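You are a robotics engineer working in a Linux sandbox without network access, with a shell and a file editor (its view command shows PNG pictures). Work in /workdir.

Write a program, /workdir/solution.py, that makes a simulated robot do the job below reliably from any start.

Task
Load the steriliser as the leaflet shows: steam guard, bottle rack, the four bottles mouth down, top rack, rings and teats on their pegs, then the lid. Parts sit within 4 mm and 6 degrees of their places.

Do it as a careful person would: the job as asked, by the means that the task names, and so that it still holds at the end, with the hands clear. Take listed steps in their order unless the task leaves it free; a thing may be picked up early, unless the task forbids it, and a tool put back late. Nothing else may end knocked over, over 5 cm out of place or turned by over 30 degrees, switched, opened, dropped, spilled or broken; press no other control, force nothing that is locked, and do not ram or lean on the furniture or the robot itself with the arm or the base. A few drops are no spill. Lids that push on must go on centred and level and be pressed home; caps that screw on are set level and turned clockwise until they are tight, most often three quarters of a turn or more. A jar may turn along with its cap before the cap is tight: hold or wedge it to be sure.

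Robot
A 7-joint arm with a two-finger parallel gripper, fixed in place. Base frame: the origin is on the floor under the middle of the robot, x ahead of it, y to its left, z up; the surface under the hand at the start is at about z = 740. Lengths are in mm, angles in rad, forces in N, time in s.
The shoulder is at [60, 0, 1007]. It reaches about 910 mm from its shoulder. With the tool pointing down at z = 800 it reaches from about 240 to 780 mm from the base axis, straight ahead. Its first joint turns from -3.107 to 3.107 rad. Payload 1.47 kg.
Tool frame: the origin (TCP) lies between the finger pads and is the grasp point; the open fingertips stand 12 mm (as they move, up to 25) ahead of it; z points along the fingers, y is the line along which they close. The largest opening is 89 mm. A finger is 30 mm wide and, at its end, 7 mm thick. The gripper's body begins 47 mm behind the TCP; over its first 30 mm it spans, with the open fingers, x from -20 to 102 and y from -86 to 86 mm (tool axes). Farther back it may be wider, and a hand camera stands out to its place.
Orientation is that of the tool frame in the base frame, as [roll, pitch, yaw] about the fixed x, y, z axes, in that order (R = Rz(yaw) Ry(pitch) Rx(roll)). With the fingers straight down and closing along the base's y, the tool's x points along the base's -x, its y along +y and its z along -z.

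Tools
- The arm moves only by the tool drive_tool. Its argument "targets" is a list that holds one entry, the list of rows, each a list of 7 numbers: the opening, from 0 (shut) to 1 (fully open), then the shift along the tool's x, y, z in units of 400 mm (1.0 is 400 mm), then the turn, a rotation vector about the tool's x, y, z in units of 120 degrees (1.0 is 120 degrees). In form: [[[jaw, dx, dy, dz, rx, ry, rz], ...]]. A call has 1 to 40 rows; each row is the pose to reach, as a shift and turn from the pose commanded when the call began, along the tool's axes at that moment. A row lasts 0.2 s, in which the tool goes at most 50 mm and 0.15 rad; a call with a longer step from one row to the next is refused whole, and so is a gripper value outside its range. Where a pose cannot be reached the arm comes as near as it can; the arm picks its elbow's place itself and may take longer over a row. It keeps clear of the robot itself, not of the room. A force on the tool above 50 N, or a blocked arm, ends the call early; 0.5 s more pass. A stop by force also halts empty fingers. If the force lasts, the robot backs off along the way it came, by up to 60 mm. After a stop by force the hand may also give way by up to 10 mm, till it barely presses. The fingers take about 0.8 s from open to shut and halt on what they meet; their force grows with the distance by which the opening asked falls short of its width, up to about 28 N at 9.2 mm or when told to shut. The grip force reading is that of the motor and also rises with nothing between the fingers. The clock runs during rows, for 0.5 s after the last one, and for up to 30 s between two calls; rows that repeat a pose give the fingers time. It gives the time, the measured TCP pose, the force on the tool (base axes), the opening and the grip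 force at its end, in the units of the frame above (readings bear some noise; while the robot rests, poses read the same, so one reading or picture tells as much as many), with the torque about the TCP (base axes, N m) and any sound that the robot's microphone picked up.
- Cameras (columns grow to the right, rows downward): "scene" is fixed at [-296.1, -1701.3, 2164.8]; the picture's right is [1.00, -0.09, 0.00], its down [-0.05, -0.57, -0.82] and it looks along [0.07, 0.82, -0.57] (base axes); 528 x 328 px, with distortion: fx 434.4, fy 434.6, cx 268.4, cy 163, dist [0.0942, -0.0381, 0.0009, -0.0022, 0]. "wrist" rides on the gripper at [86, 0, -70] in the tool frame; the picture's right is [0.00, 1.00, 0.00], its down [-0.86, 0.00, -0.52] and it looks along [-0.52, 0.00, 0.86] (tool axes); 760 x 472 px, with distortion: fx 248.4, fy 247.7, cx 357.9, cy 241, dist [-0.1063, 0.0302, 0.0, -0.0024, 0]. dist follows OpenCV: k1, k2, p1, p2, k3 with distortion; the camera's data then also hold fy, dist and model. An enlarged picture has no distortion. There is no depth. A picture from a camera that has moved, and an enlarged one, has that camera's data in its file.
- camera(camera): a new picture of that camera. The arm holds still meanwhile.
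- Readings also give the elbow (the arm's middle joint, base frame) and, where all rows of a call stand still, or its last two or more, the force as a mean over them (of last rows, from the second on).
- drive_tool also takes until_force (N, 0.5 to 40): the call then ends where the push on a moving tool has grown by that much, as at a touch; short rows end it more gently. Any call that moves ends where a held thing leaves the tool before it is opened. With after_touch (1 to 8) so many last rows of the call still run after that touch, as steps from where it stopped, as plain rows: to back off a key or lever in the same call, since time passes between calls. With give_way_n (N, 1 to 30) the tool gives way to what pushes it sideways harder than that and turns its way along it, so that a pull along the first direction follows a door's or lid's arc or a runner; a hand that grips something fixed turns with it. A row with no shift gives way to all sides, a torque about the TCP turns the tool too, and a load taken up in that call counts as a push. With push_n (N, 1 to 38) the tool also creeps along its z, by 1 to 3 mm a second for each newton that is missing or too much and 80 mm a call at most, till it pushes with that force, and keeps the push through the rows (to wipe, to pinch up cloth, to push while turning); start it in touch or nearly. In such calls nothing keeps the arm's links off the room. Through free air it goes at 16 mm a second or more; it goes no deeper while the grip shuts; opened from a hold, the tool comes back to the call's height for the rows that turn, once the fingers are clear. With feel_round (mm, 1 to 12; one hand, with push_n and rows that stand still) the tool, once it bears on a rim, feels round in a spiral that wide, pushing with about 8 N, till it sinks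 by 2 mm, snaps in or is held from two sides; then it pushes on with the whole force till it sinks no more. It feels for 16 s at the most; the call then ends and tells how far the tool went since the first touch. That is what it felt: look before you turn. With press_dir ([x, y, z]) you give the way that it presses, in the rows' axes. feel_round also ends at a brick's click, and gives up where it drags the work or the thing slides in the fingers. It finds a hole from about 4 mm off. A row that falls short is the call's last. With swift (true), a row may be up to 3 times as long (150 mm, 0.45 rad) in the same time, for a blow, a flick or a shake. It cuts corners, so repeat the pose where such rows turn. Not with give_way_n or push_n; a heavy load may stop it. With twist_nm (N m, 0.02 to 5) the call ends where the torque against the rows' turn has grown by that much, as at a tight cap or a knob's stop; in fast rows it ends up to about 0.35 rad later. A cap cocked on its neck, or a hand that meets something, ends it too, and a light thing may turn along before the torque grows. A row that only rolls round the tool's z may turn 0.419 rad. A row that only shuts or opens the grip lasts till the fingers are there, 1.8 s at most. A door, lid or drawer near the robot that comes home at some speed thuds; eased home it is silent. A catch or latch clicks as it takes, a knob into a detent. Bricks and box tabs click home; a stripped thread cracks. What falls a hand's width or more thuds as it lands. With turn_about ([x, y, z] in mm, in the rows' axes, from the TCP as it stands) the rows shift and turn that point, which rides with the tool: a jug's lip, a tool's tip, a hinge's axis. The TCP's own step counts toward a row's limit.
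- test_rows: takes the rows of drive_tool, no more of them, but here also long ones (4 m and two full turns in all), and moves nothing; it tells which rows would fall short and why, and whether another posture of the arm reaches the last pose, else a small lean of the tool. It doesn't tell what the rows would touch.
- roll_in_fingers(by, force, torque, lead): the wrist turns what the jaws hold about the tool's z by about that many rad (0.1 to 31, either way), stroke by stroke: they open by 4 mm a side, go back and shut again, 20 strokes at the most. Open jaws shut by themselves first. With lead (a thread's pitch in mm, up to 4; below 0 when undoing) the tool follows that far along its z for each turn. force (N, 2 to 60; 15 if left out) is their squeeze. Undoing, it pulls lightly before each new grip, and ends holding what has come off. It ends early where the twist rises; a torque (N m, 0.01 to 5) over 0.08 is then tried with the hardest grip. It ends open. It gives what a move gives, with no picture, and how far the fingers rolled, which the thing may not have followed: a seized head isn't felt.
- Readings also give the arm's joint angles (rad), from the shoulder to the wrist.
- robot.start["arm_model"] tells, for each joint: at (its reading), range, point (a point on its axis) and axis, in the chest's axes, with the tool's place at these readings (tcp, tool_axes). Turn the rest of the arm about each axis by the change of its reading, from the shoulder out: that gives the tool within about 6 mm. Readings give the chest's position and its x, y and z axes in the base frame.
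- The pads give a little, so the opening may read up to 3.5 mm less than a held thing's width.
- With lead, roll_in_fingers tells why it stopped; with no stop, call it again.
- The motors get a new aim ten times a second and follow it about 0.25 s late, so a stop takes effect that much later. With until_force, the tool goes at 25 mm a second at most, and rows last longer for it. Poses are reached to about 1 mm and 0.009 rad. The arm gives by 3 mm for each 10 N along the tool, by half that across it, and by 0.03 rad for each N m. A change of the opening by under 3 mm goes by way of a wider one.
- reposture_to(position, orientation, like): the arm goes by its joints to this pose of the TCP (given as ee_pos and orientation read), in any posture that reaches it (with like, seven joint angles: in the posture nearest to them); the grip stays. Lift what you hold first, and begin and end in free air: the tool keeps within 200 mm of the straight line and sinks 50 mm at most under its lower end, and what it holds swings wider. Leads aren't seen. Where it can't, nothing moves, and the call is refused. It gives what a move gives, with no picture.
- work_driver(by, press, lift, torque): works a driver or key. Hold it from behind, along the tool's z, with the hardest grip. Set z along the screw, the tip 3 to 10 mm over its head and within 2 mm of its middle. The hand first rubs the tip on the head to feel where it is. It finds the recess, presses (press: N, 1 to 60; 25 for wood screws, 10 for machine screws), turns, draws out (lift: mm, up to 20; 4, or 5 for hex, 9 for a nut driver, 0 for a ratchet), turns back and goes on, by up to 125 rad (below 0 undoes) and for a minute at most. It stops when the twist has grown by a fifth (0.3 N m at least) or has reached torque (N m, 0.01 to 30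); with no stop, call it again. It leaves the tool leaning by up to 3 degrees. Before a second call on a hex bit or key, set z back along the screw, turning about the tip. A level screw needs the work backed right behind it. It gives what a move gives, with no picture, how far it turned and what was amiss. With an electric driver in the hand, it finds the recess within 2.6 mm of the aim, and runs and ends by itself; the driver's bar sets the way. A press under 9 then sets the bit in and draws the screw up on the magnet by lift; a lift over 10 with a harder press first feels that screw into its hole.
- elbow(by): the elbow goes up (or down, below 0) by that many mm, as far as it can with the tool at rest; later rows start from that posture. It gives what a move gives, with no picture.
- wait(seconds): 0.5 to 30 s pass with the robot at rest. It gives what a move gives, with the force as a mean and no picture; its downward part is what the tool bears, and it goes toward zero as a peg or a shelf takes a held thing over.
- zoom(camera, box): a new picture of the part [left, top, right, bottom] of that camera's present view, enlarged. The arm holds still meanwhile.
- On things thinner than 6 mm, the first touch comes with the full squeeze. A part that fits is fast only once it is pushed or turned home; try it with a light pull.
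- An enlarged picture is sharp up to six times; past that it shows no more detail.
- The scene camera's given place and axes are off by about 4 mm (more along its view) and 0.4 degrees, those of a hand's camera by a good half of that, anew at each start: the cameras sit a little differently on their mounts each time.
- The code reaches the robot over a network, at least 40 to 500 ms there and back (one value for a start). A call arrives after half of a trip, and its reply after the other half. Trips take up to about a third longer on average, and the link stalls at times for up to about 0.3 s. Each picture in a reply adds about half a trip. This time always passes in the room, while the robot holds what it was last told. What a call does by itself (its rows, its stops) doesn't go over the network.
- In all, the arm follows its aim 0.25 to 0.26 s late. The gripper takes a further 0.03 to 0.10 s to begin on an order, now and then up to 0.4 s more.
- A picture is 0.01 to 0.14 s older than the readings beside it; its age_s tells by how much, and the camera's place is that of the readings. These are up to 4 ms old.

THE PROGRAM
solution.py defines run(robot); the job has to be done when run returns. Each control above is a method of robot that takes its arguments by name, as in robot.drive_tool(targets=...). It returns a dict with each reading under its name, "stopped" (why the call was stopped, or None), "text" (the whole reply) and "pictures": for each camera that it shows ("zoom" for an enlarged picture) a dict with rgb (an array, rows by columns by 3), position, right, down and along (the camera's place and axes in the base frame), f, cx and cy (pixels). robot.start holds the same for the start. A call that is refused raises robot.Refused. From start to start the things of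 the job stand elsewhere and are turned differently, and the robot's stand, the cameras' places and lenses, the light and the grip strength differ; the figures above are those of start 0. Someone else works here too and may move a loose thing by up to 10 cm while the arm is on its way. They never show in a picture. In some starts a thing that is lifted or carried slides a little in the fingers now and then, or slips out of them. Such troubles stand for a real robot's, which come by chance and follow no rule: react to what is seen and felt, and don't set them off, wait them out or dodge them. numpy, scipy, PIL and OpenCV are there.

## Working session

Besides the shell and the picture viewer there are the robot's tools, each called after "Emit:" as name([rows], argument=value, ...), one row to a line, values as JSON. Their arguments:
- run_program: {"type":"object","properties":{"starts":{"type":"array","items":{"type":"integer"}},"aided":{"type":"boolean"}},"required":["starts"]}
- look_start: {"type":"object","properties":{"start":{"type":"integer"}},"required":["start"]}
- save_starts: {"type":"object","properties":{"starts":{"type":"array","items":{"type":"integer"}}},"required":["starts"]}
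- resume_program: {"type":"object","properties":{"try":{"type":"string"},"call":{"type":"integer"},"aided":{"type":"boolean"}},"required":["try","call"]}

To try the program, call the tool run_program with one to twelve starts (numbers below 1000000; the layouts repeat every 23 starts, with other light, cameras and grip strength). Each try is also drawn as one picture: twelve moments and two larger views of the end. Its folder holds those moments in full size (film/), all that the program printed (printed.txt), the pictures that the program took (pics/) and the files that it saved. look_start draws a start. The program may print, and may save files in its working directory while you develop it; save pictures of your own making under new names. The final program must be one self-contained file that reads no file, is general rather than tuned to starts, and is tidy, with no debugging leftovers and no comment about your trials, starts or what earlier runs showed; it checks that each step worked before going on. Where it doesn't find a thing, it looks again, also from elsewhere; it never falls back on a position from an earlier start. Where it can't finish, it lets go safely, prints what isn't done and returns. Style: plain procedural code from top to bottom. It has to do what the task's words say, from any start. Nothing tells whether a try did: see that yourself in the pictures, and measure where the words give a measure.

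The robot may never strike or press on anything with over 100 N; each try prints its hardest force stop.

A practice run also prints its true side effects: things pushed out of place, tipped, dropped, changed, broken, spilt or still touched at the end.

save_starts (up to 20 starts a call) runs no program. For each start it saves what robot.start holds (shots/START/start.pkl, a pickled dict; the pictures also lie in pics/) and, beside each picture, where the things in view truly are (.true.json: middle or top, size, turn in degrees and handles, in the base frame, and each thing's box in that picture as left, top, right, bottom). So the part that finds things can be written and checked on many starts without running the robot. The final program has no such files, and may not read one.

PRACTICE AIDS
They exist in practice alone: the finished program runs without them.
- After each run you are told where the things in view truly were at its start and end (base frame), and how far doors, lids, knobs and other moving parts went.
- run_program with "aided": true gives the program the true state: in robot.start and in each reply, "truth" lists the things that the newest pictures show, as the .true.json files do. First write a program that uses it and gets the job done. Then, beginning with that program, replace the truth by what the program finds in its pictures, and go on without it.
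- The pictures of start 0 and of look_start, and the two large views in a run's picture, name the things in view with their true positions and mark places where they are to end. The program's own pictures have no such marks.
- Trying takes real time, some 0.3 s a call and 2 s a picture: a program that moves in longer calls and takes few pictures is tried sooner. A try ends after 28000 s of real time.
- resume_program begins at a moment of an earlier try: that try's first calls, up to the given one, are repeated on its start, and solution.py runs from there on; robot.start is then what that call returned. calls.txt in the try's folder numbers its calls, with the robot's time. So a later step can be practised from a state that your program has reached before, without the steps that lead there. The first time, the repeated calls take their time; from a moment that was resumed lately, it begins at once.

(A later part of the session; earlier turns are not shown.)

```bash
cd /workdir; cat src/c_see.py src/d_find.py src/e_survey.py; cat dev/ed.py; ls runs | tail -30
```

```text
# ---------------------------------------------------------------- pictures

# Rims inside a thing's outline: +1 where the inside looks more like the thing, -1 where less,
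# 0 where it may be either.
RIMS = {
    'base': [(circle(31.45, 50.5), 0)],
    'bottle': [(circle(23.8, 111), 1), (circle(17.8, 5), -1)],
    'ring': [(circle(12.8, 21), 0)],
    'top rack': [(block(6.55, 0.1, 34.2), 0)],
    'lid': [(block(83.1, 12.5, 0), -1), (SHAPE['lid'][2], 0)],
    'draining tray': [(peg, 0) for peg in SHAPE['draining tray'][1:]],
}


def view_of(shot):
    """The pose of the camera that took a shot."""
    view = shift(*shot['position'])
    axes = np.column_stack([shot['right'], shot['down'], shot['along']])
    view[:3, :3] = Rotation.from_matrix(axes).as_matrix()
    return view


def zoom_box(job, points):
    """The part of the hand camera's plain picture that holds these points."""
    lens = job['robot'].start['pictures']['wrist']
    size = np.array(lens['rgb'].shape[1::-1], float)
    if points is None:
        return [0, 0, int(size[0]), int(size[1])]
    local = carry(inv(tool_pose(job) @ job['mount']), points)
    rays = np.clip(local[:, :2] / np.maximum(local[:, 2:], 20), -1.6, 1.6)
    spread = (rays ** 2).sum(1, keepdims=True)
    bend = 1 + lens['dist'][0] * spread + lens['dist'][1] * spread ** 2
    pixels = np.clip(rays * bend * lens['f'] + [lens['cx'], lens['cy']], 0, size)
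    half = size / 2 * np.clip(((np.ptp(pixels, axis=0) * 1.15 + 40) / size).max(), 1 / 6, 1)
    middle = np.clip((pixels.min(0) + pixels.max(0)) / 2, half, size - half)
    return [int(edge) for edge in np.r_[middle - half, middle + half]]


def make_picture(job, shot, tool, opening):
    """A shot with its place and a mask of what the hand leaves clear."""
    job['mounts'].append(inv(tool) @ view_of(shot))
    job['mount'] = np.mean(job['mounts'], axis=0)
    picture = {'rgb': cv2.GaussianBlur(shot['rgb'].astype(np.float32), (0, 0), 0.7),
               'view': blend(view_of(shot), tool @ job['mount'], 0.5),
               'f': shot['f'], 'centre': (shot['cx'], shot['cy'])}
    picture['tool'] = picture['view'] @ inv(job['mount'])
    picture['clear'] = np.zeros(shot['rgb'].shape[:2], np.uint8)
    picture['clear'][3:-3, 3:-3] = 1
    for piece in hand_pieces(opening):
        cover(job, picture, picture['clear'], carry(picture['tool'], piece))
    return picture


def take_picture(job, points=None):
    """An undistorted picture from the hand at rest, enlarged round these points."""
    rest(job)
    shot = job['robot'].zoom(camera='wrist', box=zoom_box(job, points))['pictures']['zoom']
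    return make_picture(job, shot, tool_pose(job), job['reading']['opening'])


def project(job, picture, points, skew=None):
    """The pixels of points; `skew` is how the camera truly sits against its given place."""
    view = picture['view'] @ (job['skew'] if skew is None else skew)
    local = (np.asarray(points) - view[:3, 3]) @ view[:3, :3]
    return local[..., :2] / np.maximum(local[..., 2:], 5) * picture['f'] + picture['centre']


def cover(job, picture, mask, points):
    """Clear the part of a mask that a convex piece covers."""
    pixels = np.clip(project(job, picture, points), -20000, 20000).astype(np.int32)
    cv2.fillConvexPoly(mask, cv2.convexHull(pixels), 0)


def read(image, pixels):
    pixels = np.clip(pixels, -9, 30000).astype(np.float32)
    return cv2.remap(image, pixels[..., 0], pixels[..., 1], cv2.INTER_LINEAR)


def hand_pieces(opening):
    """Convex pieces that hold all of the hand that its camera sees."""
    inner, tip, pieces = opening / 2, lead(opening), []
    for low, high in (((-16, inner - 1, tip - 40), (16, inner + 8.5, tip + 1.5)),
                      ((-16, inner, tip - 50), (16, inner + 15, tip - 9)),
                      ((-19, inner - 2, -60), (19, inner + 24, tip - 32)),
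                      ((-19, 8, -75), (19, inner + 45, tip - 52))):
        pieces += [corners(low, high), corners(low, high) * [1, -1, 1]]
    return pieces + [corners((-38, -70, -75), (38, 70, -50))]


def likeness(kind, rgb):
    """How much each colour is like that of this kind; pale things go by their darkest channel."""
    logs = 100 * np.log(np.maximum(rgb, 0) + 2)
    red, blue = logs[..., 0] - logs[..., 1], logs[..., 2] - logs[..., 1]
    teal = np.interp(-red, (0, 25, 65), (0, 0.2, 1))
    if kind in ('rack', 'top rack'):
        return teal
    if kind == 'guard':
        return np.interp(red - np.maximum(blue, -1.4 * red) / 2, (0, 40, 100), (0, 0.35, 1))
    if kind == 'ring':
        return np.interp(blue + 1.3 * red, (10, 70), (0, 1))
    if kind == 'teat':
        amber = np.exp(-((red - 5) / 12) ** 2 - (np.maximum(abs(blue + 24) - 4, 0) / 10) ** 2)
        return amber - teal / 2
    if kind.endswith('tray'):
        return np.clip((blue - red + 20) / 30, 0, 1)
    return logs.min(-1) / (60 if kind in ('base', 'leaflet') else 25)


# ---------------------------------------------------------------- measuring by edges


def outline(job, picture, kind, pose):
    """Points of a thing that lie on its edges in this picture, with outward normals and signs."""
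    pieces, clear = [(piece, 1) for piece in SHAPE[kind]], picture['clear']
    hulls, found = [], []
    for piece, sign in pieces + RIMS.get(kind, []):
        pixels = project(job, picture, carry(pose, piece)).astype(np.float32)
        order = cv2.convexHull(pixels, returnPoints=False).ravel()
        order = np.r_[order, order[0]]
        hulls.append(pixels[order])
        marks = np.r_[0, np.cumsum(norm(np.diff(pixels[order], axis=0), axis=1) + 1e-6)]
        along = np.arange(0.5, marks[-1], max(3.0, marks[-1] / 240))
        side = np.searchsorted(marks, along) - 1
        share = ((along - marks[side]) / np.diff(marks)[side])[:, None]
        first, second = order[side], order[side + 1]
        normals = (pixels[second] - pixels[first])[:, ::-1] * [1, -1] / np.diff(marks)[side, None]
        found.append(np.c_[piece[first] * (1 - share) + piece[second] * share, normals,
                           np.full(len(side), sign), np.full(len(side), len(found) < len(pieces))])
    found = np.vstack(found)
    if len(found) == 0:
        return found[:, :3], found[:, 3:5], found[:, 5]
    pixels, bare = project(job, picture, carry(pose, found[:, :3])), np.ones_like(clear)
    for hull in hulls[:len(pieces)]:
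        cv2.fillConvexPoly(bare, np.clip(hull * 8, -1e6, 1e6).astype(np.int32), 0, shift=3)
    keep = (read(bare, (pixels + 2 * found[:, 3:5])[None])[0] > 0) | (found[:, 6] == 0)
    keep &= read(clear, pixels[None] + np.array([-3, 0, 3])[:, None, None] * found[:, 3:5]).all(0)
    return found[keep, :3], found[keep, 3:5], found[keep, 5]


def find_edges(job, picture, kind, pose, reach):
    """For each visible point of the outline, the best edge within `reach` pixels across it."""
    points, normals, signs = outline(job, picture, kind, pose)
    if len(points) == 0:
        return points, normals, normals, np.zeros(0, bool)
    pixels = project(job, picture, carry(pose, points))
    steps = np.arange(-2 * int(reach + 4), 2 * int(reach + 4) + 1) / 2
    lines = pixels[:, None] + steps[:, None] * normals[:, None]
    beside = (normals[:, ::-1] * [1, -1])[:, None]
    colours = np.mean([read(picture['rgb'], lines + step * beside) for step in (-1.5, 0, 1.5)], 0)
    like = likeness(kind, colours / job['cast'])
    brightness = colours.mean((1, 2))[:, None] + 20
    jump = norm(colours[:, 8:-4] - colours[:, 4:-8], axis=2) / brightness
    before, at, after = jump[:, :-2], jump[:, 1:-1], jump[:, 2:]
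    fall = (like[:, 1:-13] - like[:, 13:-1]) * signs[:, None]
    fall[signs == 0] = 1
    steps, clear = steps[7:-7], read(picture['clear'], lines)[:, 7:-7]
    score = np.sqrt(at) * np.clip(fall, 0, 0.6) * (1 - 0.4 * (steps / (reach + 2)) ** 2)
    score *= clear * (at >= before) * (at > after) * (at > 0.035) * (fall > 0.12)
    best = np.arange(len(points)), score.argmax(1)
    between = (after - before)[best] / (4 * (2 * at - before - after)[best] + 1e-9)
    offset = steps[best[1]] + np.clip(between, -0.25, 0.25)
    return points, normals, pixels + offset[:, None] * normals, score.max(1) > 0


def nudge(values):
    return shift(*values[:3]) @ turn(*values[3:])


def nudged(job, pose, pivot, values):
    """A thing's pose and the camera's skew, each changed by six of the values."""
    moved = pose @ shift(z=pivot) @ nudge(values[:6]) @ shift(z=-pivot)
    return moved, job['skew'] @ nudge(values[6:])


def misses(job, pictures, edges, pose, skew):
    """How many pixels each point of the outline lies off the edge that was found for it."""
    return np.concatenate([
        ((project(job, picture, carry(pose, points), skew) - seen) * normals).sum(1)
        for picture, (points, normals, seen, _) in zip(pictures, edges)])


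def fit(job, pictures, kind, pose, spread, reach, pivot=0.0, skew_spread=(0,) * 6):
    """Move a thing's pose, and with `skew_spread` the camera's, until its edges lie on those seen.

    `spread` tells how far each may go along and about its own axes, turning at height `pivot`;
    `reach` is how far off the edges may be at first. Gives the pose, the share of the visible
    outline that agrees with it, and the camera's skew.
    """
    spread = np.r_[spread, skew_spread].astype(float)
    free, values = np.flatnonzero(spread), np.zeros(12)
    middle = carry(pose, (0, 0, HEIGHT[kind] / 2))
    scales = np.array([shot['f'] / norm(shot['view'][:3, 3] - middle) for shot in pictures])
    for stage in reach * np.array([1, 0.6, 0.35, 0.2, 0.1, 0, 0]):
        moved, skew = nudged(job, pose, pivot, values)
        reaches = np.clip(stage * scales, 2.5, 60)
        edges = [find_edges(dict(job, skew=skew), picture, kind, moved, pixels)
                 for picture, pixels in zip(pictures, reaches)]
        good, counts = np.concatenate([edge[3] for edge in edges]), [len(edge[3]) for edge in edges]
        if good.sum() < 12:
            return pose, 0.0, job['skew']
        widths = np.repeat(reaches, counts)
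        for narrowing in (1.5, 3, 4):
            miss, *beside = (misses(job, pictures, edges, *nudged(job, pose, pivot, values + step))
                             for step in (0, *0.01 * np.eye(12)[free]))
            slope = (beside - miss) / 0.01
            weighted = slope * good / (1 + (miss * narrowing / widths) ** 2) ** 2 / widths ** 2
            values[free] -= np.linalg.solve(weighted @ slope.T + np.diag(spread[free] ** -2.0),
                                            weighted @ miss + values[free] / spread[free] ** 2)
    moved, skew = nudged(job, pose, pivot, values)
    near = np.repeat(np.maximum(1.5, 0.7 * scales), counts)
    return moved, np.mean(good & (abs(misses(job, pictures, edges, moved, skew)) < near)), skew


# ---------------------------------------------------------------- finding things

# The plainest level outline of each kind, how far to either side of it the colours are compared,
# and the turn after which it looks the same.
CONTOURS = {
    'leaflet': (np.array([[-218, 20, 6], [-210, 0, 6], [210, 0, 6], [218, 20, 6]]), 10, 360),
    'rack tray': (oblong(175, 185, 13, 6), 10, 180),
    'draining tray': (oblong(160, 130, 14, 6), 10, 180),
    'base': (block(90, 18, 50), 6, 90),
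    'lid': (block(85.8, 15, 173), 7, 90),
    'rack': (block(75, 16, 6), 6, 90),
    'top rack': (block(75, 16, 6), 6, 90),
    'bottle': (circle(24.5, 112), 5, 0),
    'guard': (circle(30, 6), 6, 0),
    'ring': (circle(23, 14), 6, 0),
    'teat': (circle(13, 10), 6, 0),
}


def steepness(picture, points):
    """How steeply a picture looks down on points: 1 from straight above."""
    rays = picture['view'][:3, 3] - points
    return rays[..., 2] / norm(rays, axis=-1)


def likeness_map(job, pictures, kind, plane):
    """How much each point of a level grid looks like this kind; NaN where no picture shows it."""
    total, views = 0.0, 0.0
    for picture in pictures:
        pixels = project(job, picture, plane)
        weight = read(picture['clear'], pixels) * steepness(picture, plane) ** 6
        total = total + weight * likeness(kind, read(picture['rgb'], pixels) / job['cast'])
        views = views + weight
    return np.where(views > 0, total / (views + 1e-9), np.nan).astype(np.float32)


def probes(kind):
    """Level points just inside a kind's contour, and their partners just outside it."""
    contour, band, _ = CONTOURS[kind]
    loop = contour[:, :2] if kind == 'leaflet' else np.vstack([contour, contour[:1]])[:, :2]
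    marks = np.r_[0, np.cumsum(norm(np.diff(loop, axis=0), axis=1))]
    along = np.linspace(0.015, 0.985, 24) * marks[-1]
    points, ahead = (np.column_stack([np.interp(along + step, marks, loop[:, k]) for k in (0, 1)])
                     for step in (0, 1))
    normals = (ahead - points)[:, ::-1] * [1, -1]
    return np.array([points - band * normals, points + band * normals])


def sweep(job, pictures, kind, middle, half, count):
    """The `count` upright poses within `half` of `middle` at which a kind's contour shows best."""
    contour, band, period = CONTOURS[kind]
    cell = band / 2
    rim = int((np.hypot(contour[:, 0], contour[:, 1]).max() + band) / cell) + 1
    span = cell * np.arange(-int(half / cell) - rim, int(half / cell) + rim + 1)
    plane = np.dstack([*np.meshgrid(middle[0] + span, middle[1] + span),
                       np.full((len(span),) * 2, middle[2] + contour[0, 2])])
    like, pairs = likeness_map(job, pictures, kind, plane), probes(kind)
    size, yaws, scores = len(span) - 2 * rim, np.arange(0, period + 1e-3, 4.5), []
    for yaw in yaws:
        sides = rim + np.round(pairs @ turn(z=yaw)[:2, :2].T / cell).astype(int)
        inner, outer = (np.array([like[j:j + size, i:i + size] for i, j in side]) for side in sides)
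        falls = np.clip(inner - outer, -0.3, 0.6)
        falls[np.isnan(falls)] = 0
        scores.append(falls.mean(0) - 0.4 * falls.std(0))
    best = cv2.GaussianBlur(np.max(scores, 0), (0, 0), 0.7)
    rows, columns = np.nonzero((best == cv2.dilate(best, np.ones((13, 13)))) & (best > 0.02))
    return [(best[j, i], shift(*plane[j + rim, i + rim, :2], middle[2])
             @ turn(z=yaws[np.argmax([score[j, i] for score in scores])]))
            for _, j, i in sorted(zip(-best[rows, columns], rows, columns))[:count]]


# ---------------------------------------------------------------- taking stock

FURNITURE = ('rack tray', 'draining tray', 'base', 'leaflet')
LOOSE = ('lid', 'rack', 'top rack', 'bottle', 'guard', 'ring', 'teat')


def skin(thing):
    return carry(thing['pose'], np.vstack(SHAPE[thing['kind']]))


def in_front(picture, points, pose, foot):
    """Whether these points of something at `pose` may hide what stands at `foot`."""
    way = (points.mean(0) - foot)[:2]
    if points[:, 2].max() <= foot[2] + 3:
        return False
    return way @ (picture['view'][:2, 3] - foot[:2]) > 0 if norm(way) > 15 else pose[2, 3] > foot[2]


def screened(job, picture, thing):
    """The picture with whatever stands in front of a thing masked out."""
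    clear = picture['clear'].copy()
    for other in job['things']:
        held = other is job['held']
        if other is thing or other['kind'] == 'leaflet' or held and other['kind'] == 'lid':
            continue
        pose = picture['tool'] @ job['grip'] if held else other['pose']
        for piece in SHAPE[other['kind']][other['kind'] in TRAYS:]:
            if held or in_front(picture, carry(pose, piece), pose, thing['pose'][:3, 3]):
                cover(job, picture, clear, carry(pose, piece))
    return dict(picture, clear=clear)


def in_sight(job, picture, thing):
    """The share of a thing that the picture shows."""
    return read(picture['clear'], project(job, picture, skin(thing))[None]).mean()


def best_views(job, pictures, thing):
    """The three pictures that show a thing best: whole and from above."""
    middle = carry(thing['pose'], (0, 0, HEIGHT[thing['kind']] / 2))
    worth = [(in_sight(job, picture, thing) * steepness(picture, middle)) ** 2
             for picture in pictures]
    return [screened(job, pictures[k], thing) for k in np.argsort(worth, kind='stable')[-3:]]


def floor_under(job, pose):
    """The height of the counter or tray under a pose."""
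    for thing in job['things']:
        if thing['kind'] in TRAYS:
            if all(abs((inv(thing['pose']) @ pose)[:2, 3]) < SHAPE[thing['kind']][0].max(0)[:2]):
                return TRAY_FLOOR
    return TABLE


def measure_standing(job, pictures, thing, reach):
    """The pose of a thing that stands on the counter or a tray, and how well it shows there."""
    kind, pose = thing['kind'], thing['pose'].copy()
    if pose[2, 3] < TABLE + 15:
        pose[2, 3] = TABLE if kind in FURNITURE else floor_under(job, pose)
    spread = (reach, reach, 0, 0, 0, reach / 2 if CONTOURS[kind][2] else 0)
    return fit(job, best_views(job, pictures, thing), kind, pose, spread, reach)[:2]


def post_shows(job, pictures, pose):
    """How plainly the tall post that tells the bottle rack from the top rack stands at a pose."""
    points = carry(pose, [(0, 0, z) for z in range(90, 140, 5)])
    pixels = [project(job, picture, points)[None] for picture in pictures]
    colours = np.vstack([read(picture['rgb'], spots)[read(picture['clear'], spots) > 0]
                         for picture, spots in zip(pictures, pixels)])
    return likeness('rack', colours / job['cast']).sum() / max(len(colours), 1)


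def find(job, pictures, kind):
    """Add the things of a kind that are not yet known, as far as the pictures show them."""
    missing = len(SEATS[kind][1]) if kind in SEATS else 1
    missing -= sum(thing['kind'] == kind for thing in job['things'])
    if not missing:
        return
    found = []
    for score, pose in sweep(job, pictures, kind, (400, 130, TABLE + 2), 680, missing + 3):
        facing = abs(wrap(yaw_of(pose) + 90 - bearing(job, pose)[0])) < 90
        if kind == 'leaflet' and not facing:
            continue
        if kind == 'draining tray' and not facing:
            pose = pose @ turn(z=180)
        pose, quality = measure_standing(job, pictures, {'kind': kind, 'pose': pose}, 10)
        if score + quality > 0.7:
            post = post_shows(job, pictures, pose) if kind == 'rack' else 0
            found.append((score + quality + 2 * post, pose))
    trays = [thing for thing in job['things'] if thing['kind'] in TRAYS]
    for _, pose in sorted(found, key=lambda choice: -choice[0]):
        room = box_points((-190, 20, 2), (190, 140, 2), 20) if kind == 'leaflet' else circle(5, 5)
        taken = sunk(relief(job, trays if kind in LOOSE else ()), carry(pose, room)) > 0
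        if missing and not taken:
            job['things'].append({'kind': kind, 'pose': pose, 'seat': None})
            missing -= 1


def look_from(job, direction, out, z, lean):
    """A wide picture from high up, with the hand this far out in this direction."""
    keep_posture(job)
    travel(job, station(job, direction, out, z, lean))
    return take_picture(job)


def balance_white(job, pictures):
    """Take the colour cast from the base's white top."""
    spots = carry(one(job, 'base')['pose'], circle(55, 50.5))
    colours = np.vstack([read(picture['rgb'] * picture['clear'][..., None],
                              project(job, picture, spots)[None])[0] for picture in pictures])
    colours = colours[(colours.min(1) > 40) & (colours.max(1) < 245)]
    if len(colours):
        job['cast'] = np.median(colours / colours[:, 1:2], axis=0)


def move_thing(job, thing, pose):
    """Note where a thing is. One look counts only in part against the base's calibrated place."""
    if thing['kind'] == 'base':
        if job['calibrated'] and gap(pose, thing['pose']) < 3:
            pose = blend(thing['pose'], pose, 0.25)
        for other in job['things']:
            if other['seat'] is not None:
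                other['pose'] = pose @ inv(thing['pose']) @ other['pose']
    thing['pose'] = pose


def forget(job, thing):
    job['things'] = [other for other in job['things'] if other is not thing]


def loose(job, kind):
    return [thing for thing in job['things'] if thing['kind'] == kind and thing['seat'] is None]


def restore(job, thing):
    """Take a piece of furniture back on the list, at its new place if it was found elsewhere."""
    found = one(job, thing['kind'])
    job['things'].append(thing)
    if found:
        forget(job, found)
        turned = wrap(yaw_of(found['pose']) - yaw_of(thing['pose']))
        quarters = wrap(turned, 90) - turned if thing['kind'] == 'base' else 0
        move_thing(job, thing, found['pose'] @ turn(z=quarters))


def review(job, pictures, kinds):
    """Keep the things of these kinds that still show where they were, and find the others."""
    for kind in kinds:
        gone = []
        for thing in loose(job, kind):
            pose, quality = measure_standing(job, pictures, thing, 8)
            if quality > 0.5:
                move_thing(job, thing, pose)
            else:
                gone.append(thing)
                forget(job, thing)
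        find(job, pictures, kind)
        if gone and kind in FURNITURE:
            restore(job, gone[0])


def take_stock(job):
    """Look over the whole counter, from other places each time, and note where everything is."""
    job['rounds'] += 1
    swing = wrap(13 * (job['rounds'] - 1), 32)
    pictures = [look_from(job, direction + swing, 330, 1150, 33)
                for direction in (-45, -10, 25, 60, 90)]
    review(job, pictures, FURNITURE[:3])
    if not one(job, 'base'):
        return
    if job['rounds'] == 1:
        balance_white(job, pictures)
    directions = [bearing(job, thing['pose'])[0] for thing in job['things']
                  if thing['kind'] in FURNITURE[:3]]
    for direction in sorted([*directions, min(directions) - 18], reverse=True):
        pictures.append(look_from(job, direction - abs(swing) / 2, 620, 1130, 30))
    if not job['calibrated']:
        review(job, pictures, ('leaflet', *LOOSE[:4]))
        job['calibrated'] = calibrate(job)
    review(job, pictures, (*TRAYS, 'leaflet', *LOOSE))


def calibrate(job):
    """Find how the camera truly sits on the hand by looking at the base from several sides."""
    base, pictures = one(job, 'base'), []
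    top, direction = carry(base['pose'], (0, 0, 50)), bearing(job, base['pose'])[0]
    heights, hand = cv2.dilate(relief(job), disc(25)), hand_points(WIDEST)
    sides = (0, 31, 380), (75, 20, 270), (-75, 20, 270), (0, 0, 250), (0, 45, 280)
    for swing, lean, nearest in sides:
        for back in range(nearest, 420, 30):
            pose = aimed(top, direction + swing, lean, back)
            if sunk(heights, carry(pose, hand)) < -10 and arm_is_free(job, heights, pose):
                keep_posture(job)
                travel(job, pose)
                pictures.append(screened(job, take_picture(job, skin(base)), base))
                break
    if len(pictures) < 2:
        return False
    pose, quality, skew = fit(job, pictures, 'base', base['pose'], (5, 5, 1, 0, 0, 3), 10,
                              skew_spread=(4, 4, 5, 0.5, 0.5, 0.5))
    if quality > 0.6:
        base['pose'], job['skew'] = pose, skew
    return quality > 0.6


def sub(f,a,b):
    f='/workdir/src/'+f; s=open(f).read(); assert s.count(a)==1,(f,a,s.count(a)); open(f,'w').write(s.replace(a,b))
def cut(f,a,b,new):
    f='/workdir/src/'+f; s=open(f).read(); i=s.index(a); j=s.index(b,i) if b else len(s); open(f,'w').write(s[:i]+new+s[j:])
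016_start62
016_start63
016_start64
016_start65
016_start66
017_start65
018_start65
019_start58
019_start70
019_start75
019_start79
019_start85
019_start88
020_start70
021_start101
021_start102
021_start103
021_start104
021_start105
021_start106
021_start107
021_start108
021_start109
021_start110
021_start111
021_start112
022_start104
023_start104
024_start109
025_start104
```

```bash
cd /workdir; ls -la dev shots | head -100
```

```text
dev:
total 180
drwxr-xr-x  2 agent agent 4096 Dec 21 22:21 .
drwxr-xr-x 10 agent agent 4096 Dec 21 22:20 ..
-rw-r--r--  1 agent agent 1040 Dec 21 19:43 acc.py
-rw-r--r--  1 agent agent  694 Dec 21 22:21 at.py
-rw-r--r--  1 agent agent 1231 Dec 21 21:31 bias.py
-rwxr-xr-x  1 agent agent  365 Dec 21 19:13 brief.sh
-rw-r--r--  1 agent agent 2799 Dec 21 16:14 cal0.py
-rw-r--r--  1 agent agent 1502 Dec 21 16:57 col.py
-rw-r--r--  1 agent agent  624 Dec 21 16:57 data.py
-rw-r--r--  1 agent agent 4943 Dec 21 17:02 dim2.py
-rw-r--r--  1 agent agent 3466 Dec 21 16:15 dims.py
-rw-r--r--  1 agent agent  277 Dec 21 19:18 ed.py
-rw-r--r--  1 agent agent 1481 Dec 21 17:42 events.py
-rw-r--r--  1 agent agent  176 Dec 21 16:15 he0.npy
-rw-r--r--  1 agent agent 1155 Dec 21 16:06 kin.py
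-rw-r--r--  1 agent agent 1183 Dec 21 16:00 lib0.py
-rw-r--r--  1 agent agent 6775 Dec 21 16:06 lib1.py
-rw-r--r--  1 agent agent  597 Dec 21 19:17 lid1.py
-rw-r--r--  1 agent agent 1866 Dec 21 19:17 lid2.py
-rw-r--r--  1 agent agent  446 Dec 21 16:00 mont.py
-rw-r--r--  1 agent agent  856 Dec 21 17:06 moves.py
-rw-r--r--  1 agent agent  472 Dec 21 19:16 np1.py
-rw-r--r--  1 agent agent 1032 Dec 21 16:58 ortho.py
-rw-r--r--  1 agent agent  544 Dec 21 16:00 ov.py
-rw-r--r--  1 agent agent  607 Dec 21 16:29 p2.py
-rw-r--r--  1 agent agent 1816 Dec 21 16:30 plantest.py
-rw-r--r--  1 agent agent  645 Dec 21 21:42 qual.py
-rw-r--r--  1 agent agent 1023 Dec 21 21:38 regress.py
-rw-r--r--  1 agent agent 2072 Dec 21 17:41 rv.py
-rw-r--r--  1 agent agent  696 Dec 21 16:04 sheet.py
-rw-r--r--  1 agent agent  757 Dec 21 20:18 slides.py
-rw-r--r--  1 agent agent 1873 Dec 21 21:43 t1.py
-rw-r--r--  1 agent agent  737 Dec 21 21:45 t2.py
-rw-r--r--  1 agent agent  511 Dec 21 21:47 t3.py
-rw-r--r--  1 agent agent 1197 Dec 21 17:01 t4.py
-rw-r--r--  1 agent agent 1075 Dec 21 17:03 t5.py
-rw-r--r--  1 agent agent 1088 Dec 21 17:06 t6.py
-rw-r--r--  1 agent agent 1616 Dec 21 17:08 t7.py
-rw-r--r--  1 agent agent  161 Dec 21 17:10 t8.py
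-rw-r--r--  1 agent agent 1174 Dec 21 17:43 t9.py
-rw-r--r--  1 agent agent  988 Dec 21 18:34 tsurvey.py
-rw-r--r--  1 agent agent 2425 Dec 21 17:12 vis.py
-rw-r--r--  1 agent agent  396 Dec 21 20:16 yaw.py

shots:
total 112
drwxr-xr-x 28 agent agent 4096 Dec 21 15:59 .
drwxr-xr-x 10 agent agent 4096 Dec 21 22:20 ..
drwxr-xr-x  3 agent agent 4096 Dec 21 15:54 0
drwxr-xr-x  3 agent agent 4096 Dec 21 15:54 1
drwxr-xr-x  3 agent agent 4096 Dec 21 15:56 10
drwxr-xr-x  3 agent agent 4096 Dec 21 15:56 11
drwxr-xr-x  3 agent agent 4096 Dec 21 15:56 12
drwxr-xr-x  3 agent agent 4096 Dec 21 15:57 13
drwxr-xr-x  3 agent agent 4096 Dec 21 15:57 14
drwxr-xr-x  3 agent agent 4096 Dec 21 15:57 15
drwxr-xr-x  3 agent agent 4096 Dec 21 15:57 16
drwxr-xr-x  3 agent agent 4096 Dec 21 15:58 17
drwxr-xr-x  3 agent agent 4096 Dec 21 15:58 18
drwxr-xr-x  3 agent agent 4096 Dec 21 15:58 19
drwxr-xr-x  3 agent agent 4096 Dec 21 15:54 2
drwxr-xr-x  3 agent agent 4096 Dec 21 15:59 20
drwxr-xr-x  3 agent agent 4096 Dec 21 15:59 21
drwxr-xr-x  3 agent agent 4096 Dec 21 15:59 22
drwxr-xr-x  3 agent agent 4096 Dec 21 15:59 23
drwxr-xr-x  3 agent agent 4096 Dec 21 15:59 24
drwxr-xr-x  3 agent agent 4096 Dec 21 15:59 25
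drwxr-xr-x  3 agent agent 4096 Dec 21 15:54 3
drwxr-xr-x  3 agent agent 4096 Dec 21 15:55 4
drwxr-xr-x  3 agent agent 4096 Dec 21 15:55 5
drwxr-xr-x  3 agent agent 4096 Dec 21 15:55 6
drwxr-xr-x  3 agent agent 4096 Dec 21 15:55 7
drwxr-xr-x  3 agent agent 4096 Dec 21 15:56 8
drwxr-xr-x  3 agent agent 4096 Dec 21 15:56 9
```

```bash
cd /workdir; cat dev/plantest.py dev/t1.py dev/t2.py dev/t3.py dev/acc.py; sed -n 1,40p src/t_aided.py
```

```text
import sys; sys.path.insert(0,'.')
from solution import *
import json,glob
for n in map(int,sys.argv[1:]):
    s=pickle.load(open(f'shots/{n}/start.pkl','rb')); chest=shift(*s['chest position']); chest[:3,:3]=np.array(s['chest axes']).T
    job=dict(reading=s,arm=s['arm_model'],chest=chest,shoulder=carry(chest,s['arm_model']['point'][0]),jaw=WIDEST,held=None,grip=None,things=[],ground=np.full(CELLS,TABLE,np.float32))
    for f in glob.glob(f'shots/{n}/pics/*.true.json'):
        d=json.load(open(f)); d=d if isinstance(d,list) else d.get('things',d.get('truth'))
        for t in truth_things(d):
            if not any(o['kind']==t['kind'] and gap(o['pose'],t['pose'])<10 for o in job['things']): job['things'].append(t)
    out=[]; t0=time.time()
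    for kind,(on,seats,entry) in SEATS.items():
        todo=[t for t in job['things'] if t['kind']==kind]; S=one(job,on)
        if S is None: break
        for th,seat in zip(todo,seats):
            T=plan_pick(job,th,S['pose']@seat)
            if T is None: out.append(kind+':NONE'); th['pose']=S['pose']@seat; continue
            hold=np.linalg.inv(th['pose'])@T
            c,G=seat_stance(job,seat_maps(job,th),kind,S['pose']@seat,hold)
            job['reading']=dict(ee_pos=T[:3,3],orientation=Rotation.from_matrix(T[:3,:3]).as_euler('xyz')); job['held']=th; job['grip']=np.linalg.inv(hold)
            R=route(job,widened(relief(job))[20],np.vstack([hand_points(GRIP[kind][0]),carry(job['grip'],load_points(kind))]),T,shift(z=entry+30)@G); bad=sum(solve_arm(job,p) is None for p in R[::3]); job['held']=None
            out.append('%s:%.0f/%.0f>%.0f%s'%(kind[:2],np.degrees(np.arcsin(T[2,0])),wrap(yaw_of(T)-bearing(job,T)[0]),wrap(yaw_of(G)-bearing(job,G)[0]),'!'*bad)); th['pose']=S['pose']@seat
    print(n,' '.join(out),'%.0fs'%(time.time()-t0))
from rv import *
old=S.likeness
def new(kind,rgb):
    return old(kind,rgb)-old('rack',rgb)/2 if kind=='teat' else old(kind,rgb)
R=[];N=[];U=[]
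for d in sys.argv[1:]:
    M=loadrun(d)
    for i,m in enumerate(M):
        if m['tag']!='check_seat' or M[i-1]['tag']=='check_seat': continue
        kind=M[i-1]['held']; job=jobat(M,i)
        t=max([t for t in job['things'] if t['kind']==kind and t['seat'] is None],key=lambda t:t['pose'][2,3])
        top=carry(t['pose'],(0,0,HEIGHT[kind])); job['jaw']=WIDEST
        ok=[in_reach(job,raised(job,aimed(top,h,l,b))) for h in (yaw_of(M[i-1]['tool']),bearing(job,t['pose'])[0]) for l,b in (((31, 200), (31, 160)) if kind == 'guard' else ((10, 200), (31, 240)))]
        if not all(ok): print(d,i,kind,ok)
        if kind=='teat':
            pic=picat(job,M,i); row=[]
            for L in (old,new):
                S.likeness=L; p,q,_=fit(job,[screened(job,pic,t)],kind,t['pose'],(4,4,0,0,0,0),6)
                T=[x['centre'] for x in m['truth'] if x['name']=='washed teat']; e=min(np.linalg.norm(np.array(c[:2])-p[:2,3]) for c in T) if T else 0
                row+=[q,e if e<10 else 0]
            R.append(row)
        if kind=='ring' and len([x for x in job['things'] if x['kind']=='ring' and x['seat'] is not None])==3:
            pic=picat(job,M,i)
            for s in SEATS['teat'][1]:
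                g=dict(kind='teat',pose=one(job,'top rack')['pose']@s); row=[]
                if in_sight(job,pic,g)<0.8: continue
                for L in (old,new):
                    S.likeness=L; row.append(max(fit(job,[screened(job,pic,g)],'teat',g['pose'],sp,r)[1] for sp,r in (((4,4,0,0,0,0),6),((4,4,4,4,4,0),8))))
                N.append(row)
R=np.array(R); N=np.array(N); np.set_printoptions(precision=2,suppress=True)
print(len(R),'min',R.min(0),'mean',R.mean(0),'max',R.max(0)); print(len(N),N.max(0),N.mean(0))
from rv import *
import collections
C=collections.Counter()
for d in sys.argv[1:]:
    M=loadrun(d)
    for i,m in enumerate(M):
        if m['tag']!='check_seat' or M[i-1]['tag']=='check_seat': continue
        kind=M[i-1]['held']; job=jobat(M,i); job['reading']=jobat(M,i-1)['reading']; job['jaw']=WIDEST
        t=max([t for t in job['things'] if t['kind']==kind and t['seat'] is None],key=lambda t:t['pose'][2,3])
        for n,(l,b) in enumerate(((31, 200), (31, 160)) if kind == 'guard' else ((10, 200), (31, 240))):
            v=view_over(job,t,l,b); same=distance(v,tool_pose(job))<1e-6
            C[kind,n,'none' if same else 'turned' if abs(wrap(yaw_of(v)-yaw_of(tool_pose(job))))>1 else 'plain']+=1
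print(sorted(C.items()))
from rv import *
# the first survey from scratch: are all teats found, and how far off
for d in sys.argv[1:]:
    M=loadrun(d); job=jobat(M,14); job['calibrated']=True
    known=[t['pose'] for t in job['things'] if t['kind']=='teat']
    job['things']=[t for t in job['things'] if t['kind']!='teat']
    P=[picat(job,M,i) for i in range(9)]
    find(job,P,'teat'); new=[t['pose'] for t in job['things'] if t['kind']=='teat']
    print(d,len(known),len(new),[round(min(gap(a,b) for b in new),1) for a in known])
from rv import *
def acc(d):
    M=loadrun(d); base=one(dict(things=M[-1]['things']),'base')['pose']; P={}
    tb=[t for m in M for t in m['truth'] or [] if t['name']=='steriliser base'][-1]
    b0=[one(m,'base')['pose'] for m in M if one(m,'base')][12]; B=shift(*tb['centre'][:2],740)@turn(z=tb['yaw']+np.clip(wrap(yaw_of(b0)-tb['yaw'],90),-.5,.5)); Bi=np.linalg.inv(B)
    for m in M:
        for t in m['truth'] or []:
            k=NAMES.get(t['name'])
            if k in SEATS and k!=m['held']:
                c=carry(Bi,t['centre']); seats=[carry(s,(0,0,0))[:2] for s in SEATS[k][1]]
                j=int(np.argmin([np.linalg.norm(c[:2]-s) for s in seats])); e=c[:2]-seats[j]
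                if np.linalg.norm(e)<12: P[k,j]=(np.linalg.norm(e),e,wrap(t['yaw']-yaw_of(B),90),t['tilt'])
    s=d
    for k in SEATS:
        s+=' |'+k[:3]+' '+' '.join('%.1f'%P[k,j][0]+('/%.0f°'%P[k,j][2] if k in SQUARE else '')+('t%d'%P[k,j][3] if P[k,j][3] else '') for j in range(4) if (k,j) in P)
    return s
for d in sys.argv[1:]: print(acc(d))
import pickle, time
np.set_printoptions(precision=1, suppress=True, linewidth=200)
NAMES={'steriliser base':'base','steam guard':'guard','bottle rack':'rack','top rack':'top rack','steriliser lid':'lid','washed bottle':'bottle','washed ring':'ring','washed teat':'teat'}
LOG=[]; META=[]
def log(*a): LOG.append(' '.join(str(x) for x in a))
def truth_things(tr):
    out=[]
    for t in tr or []:
        if t['name'] in NAMES:
            k=NAMES[t['name']]; c=t['centre']
            out.append(dict(kind=k,pose=shift(c[0],c[1],t['foot_top_z'][0])@turn(z=t['yaw']),tilt=t['tilt'],centre=np.array(c)))
    return out
def snap(job,tag,pts=None):
    box=[0,0,760,472]
    if pts is not None:
        d=carry(np.linalg.inv(tool_pose(job)@CAMERA),pts); xy=d[:,:2]/np.maximum(d[:,2:],20); r2=np.minimum((xy**2).sum(1),3)[:,None]
        uv=xy*(1-0.1063*r2+0.0302*r2*r2)*248+[357.9,241]; lo=np.clip(uv.min(0),0,[760,472]); hi=np.clip(uv.max(0),0,[760,472])
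        h=min(236,max((hi-lo)[0]/1.61,(hi-lo)[1])/2*1.15+16); h=max(h,40); c=np.clip((lo+hi)/2,[h*1.61,h],[760-h*1.61,472-h]); box=[int(c[0]-h*1.61),int(c[1]-h),int(c[0]+h*1.61),int(c[1]+h)]
    r=job['robot'].zoom(camera='wrist',box=box); pic=dict(r['pictures']['zoom']); rgb=pic.pop('rgb')
    cv2.imwrite('p%03d_%s.png'%(len(META),tag.replace(' ','')),rgb[:,:,::-1])
    META.append(dict(tag=tag,pic=pic,tool=tool_pose(job),opening=job['reading']['opening'],truth=r.get('truth'),grip=job['grip'] if job['held'] else None))
    return truth_things(r.get('truth'))
def update(job,thing,tt):
    c=[t for t in tt if t['kind']==thing['kind']]
    if not c: log('  unseen',thing['kind']); return None
    t=min(c,key=lambda t:gap(t['pose'],thing['pose']))
    if gap(t['pose'],thing['pose'])>120: log('  unseen',thing['kind']); return None
    if gap(t['pose'],thing['pose'])>4: log('  MOVED',thing['kind'],thing['pose'][:3,3],t['pose'][:3,3],'tool',tool_pose(job)[:3,3])
    thing['pose']=t['pose']; return t
def body(thing,pose=None): return carry(thing['pose'] if pose is None else pose,np.vstack(SHAPE[thing['kind']]))
def inhand(job,tag):
    th=job['held']; P=tool_pose(job)@job['grip']; tt=snap(job,tag+' '+th['kind'],body(th,P))
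    c=carry(P,(0,0,HEIGHT[th['kind']]/2)); cs=[t for t in tt if t['kind']==th['kind']]
    if cs:
        t=min(cs,key=lambda t:np.linalg.norm(t['centre']-c)); log('  ',tag,'d',t['centre']-c,'tilt',t['tilt'],'dyaw %.1f'%wrap(yaw_of(t['pose'])-yaw_of(P)),'op',job['reading']['opening'],job['reading']['gripper_force'],job['reading']['wrist_force'])
    return tt
def run(robot):
    try: run2(robot)
    finally:
        open('log.txt','w').write('\n'.join(LOG)+'\n'); pickle.dump(META,open('meta.pkl','wb'))
```

```bash
cd /workdir; cat dev/rv.py; for d in runs/*; do [ -f $d/meta.pkl ] && echo -n "$(basename $d) "; done; echo
```

```text
from vis import *
def loadrun(d):
    d=glob.glob('runs/'+d+'*')[0] if not os.path.isdir('runs/'+d) else 'runs/'+d
    M=pickle.load(open(d+'/meta.pkl','rb')); F=sorted(glob.glob(d+'/pics/*_zoom.png'),key=lambda f:int(os.path.basename(f).split('_')[0]))
    assert len(F)>=len(M),(len(F),len(M))
    s=pickle.load(open(d+'/start.pkl','rb'))
    for m,f in zip(M,F[len(F)-len(M):]): m['file']=f; m['start']=s
    return M
def jobat(M,i):
    m=M[i]; s=m['start']; chest=shift(*s['chest position']); chest[:3,:3]=np.array(s['chest axes']).T
    th=[dict(t) for t in m['things']]
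    job=dict(robot=types.SimpleNamespace(start=s),reading=dict(ee_pos=m['tool'][:3,3],orientation=Rotation.from_matrix(m['tool'][:3,:3]).as_euler('xyz'),opening=m['opening']),arm=s['arm_model'],chest=chest,shoulder=carry(chest,s['arm_model']['point'][0]),jaw=m['opening'],held=None,grip=m['grip'],things=th,skew=m['skew'],cast=m['cast'],mount=m['mount'],mounts=[m['mount']]*(i+1))
    if m['held']: job['held']=min([t for t in th if t['kind']==m['held'] and t['seat'] is None],key=lambda t:min(gap(t['pose'],x['tool']) for x in M[max(0,i-4):i+1] if x['held']))
    return job
def picat(job,M,i): m=M[i]; return make_picture(job,dict(m['pic'],rgb=rgb(m)),m['tool'],m['opening'])
def label(im,t): cv2.putText(im,str(t),(8,28),0,0.9,(0,255,255),2); return im
if __name__=='__main__':
    ims=[]
    for a in sys.argv[1:]:
        p=a.split(':'); M=loadrun(p[0])
        for i in p[1].split(','):
            i=int(i); job=jobat(M,i); pic=picat(job,M,i)
            if len(p)>2:
                T=[t for t in job['things'] if t['kind']==p[2]]
                if job['held'] and job['held']['kind']==p[2]: ims.append(label(draw(job,pic,p[2],pic['tool']@job['grip'],gain=1.3),i)); continue
                t=min(T,key=lambda t:np.linalg.norm(project(job,pic,t['pose'][:3,3])-[380,236])); ims.append(label(draw(job,screened(job,pic,t),p[2],t['pose'],gain=1.3),i))
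            else: ims.append(label(np.clip(pic['rgb'][:,:,::-1]*1.3,0,255).astype(np.uint8).copy(),i))
    sheet(ims,min(3,len(ims)),600)
008_start0 008_start1 008_start2 008_start4 009_start13 010_start3 010_start5 010_start6 010_start7 011_start10 011_start11 011_start12 011_start13 011_start8 011_start9 013_start10 013_start14 013_start15 013_start16 013_start17 013_start18 014_start19 014_start20 014_start21 014_start22 014_start33 014_start39 015_start26 015_start27 015_start28 015_start29 015_start30 015_start31 015_start32 015_start34 015_start44 015_start46 015_start47 015_start48 016_start35 016_start36 016_start52 016_start53 016_start56 016_start60 016_start61 016_start62 016_start63 016_start64 016_start65 016_start66 019_start58 019_start70 019_start75 019_start79 019_start85 019_start88 025_start104 
```

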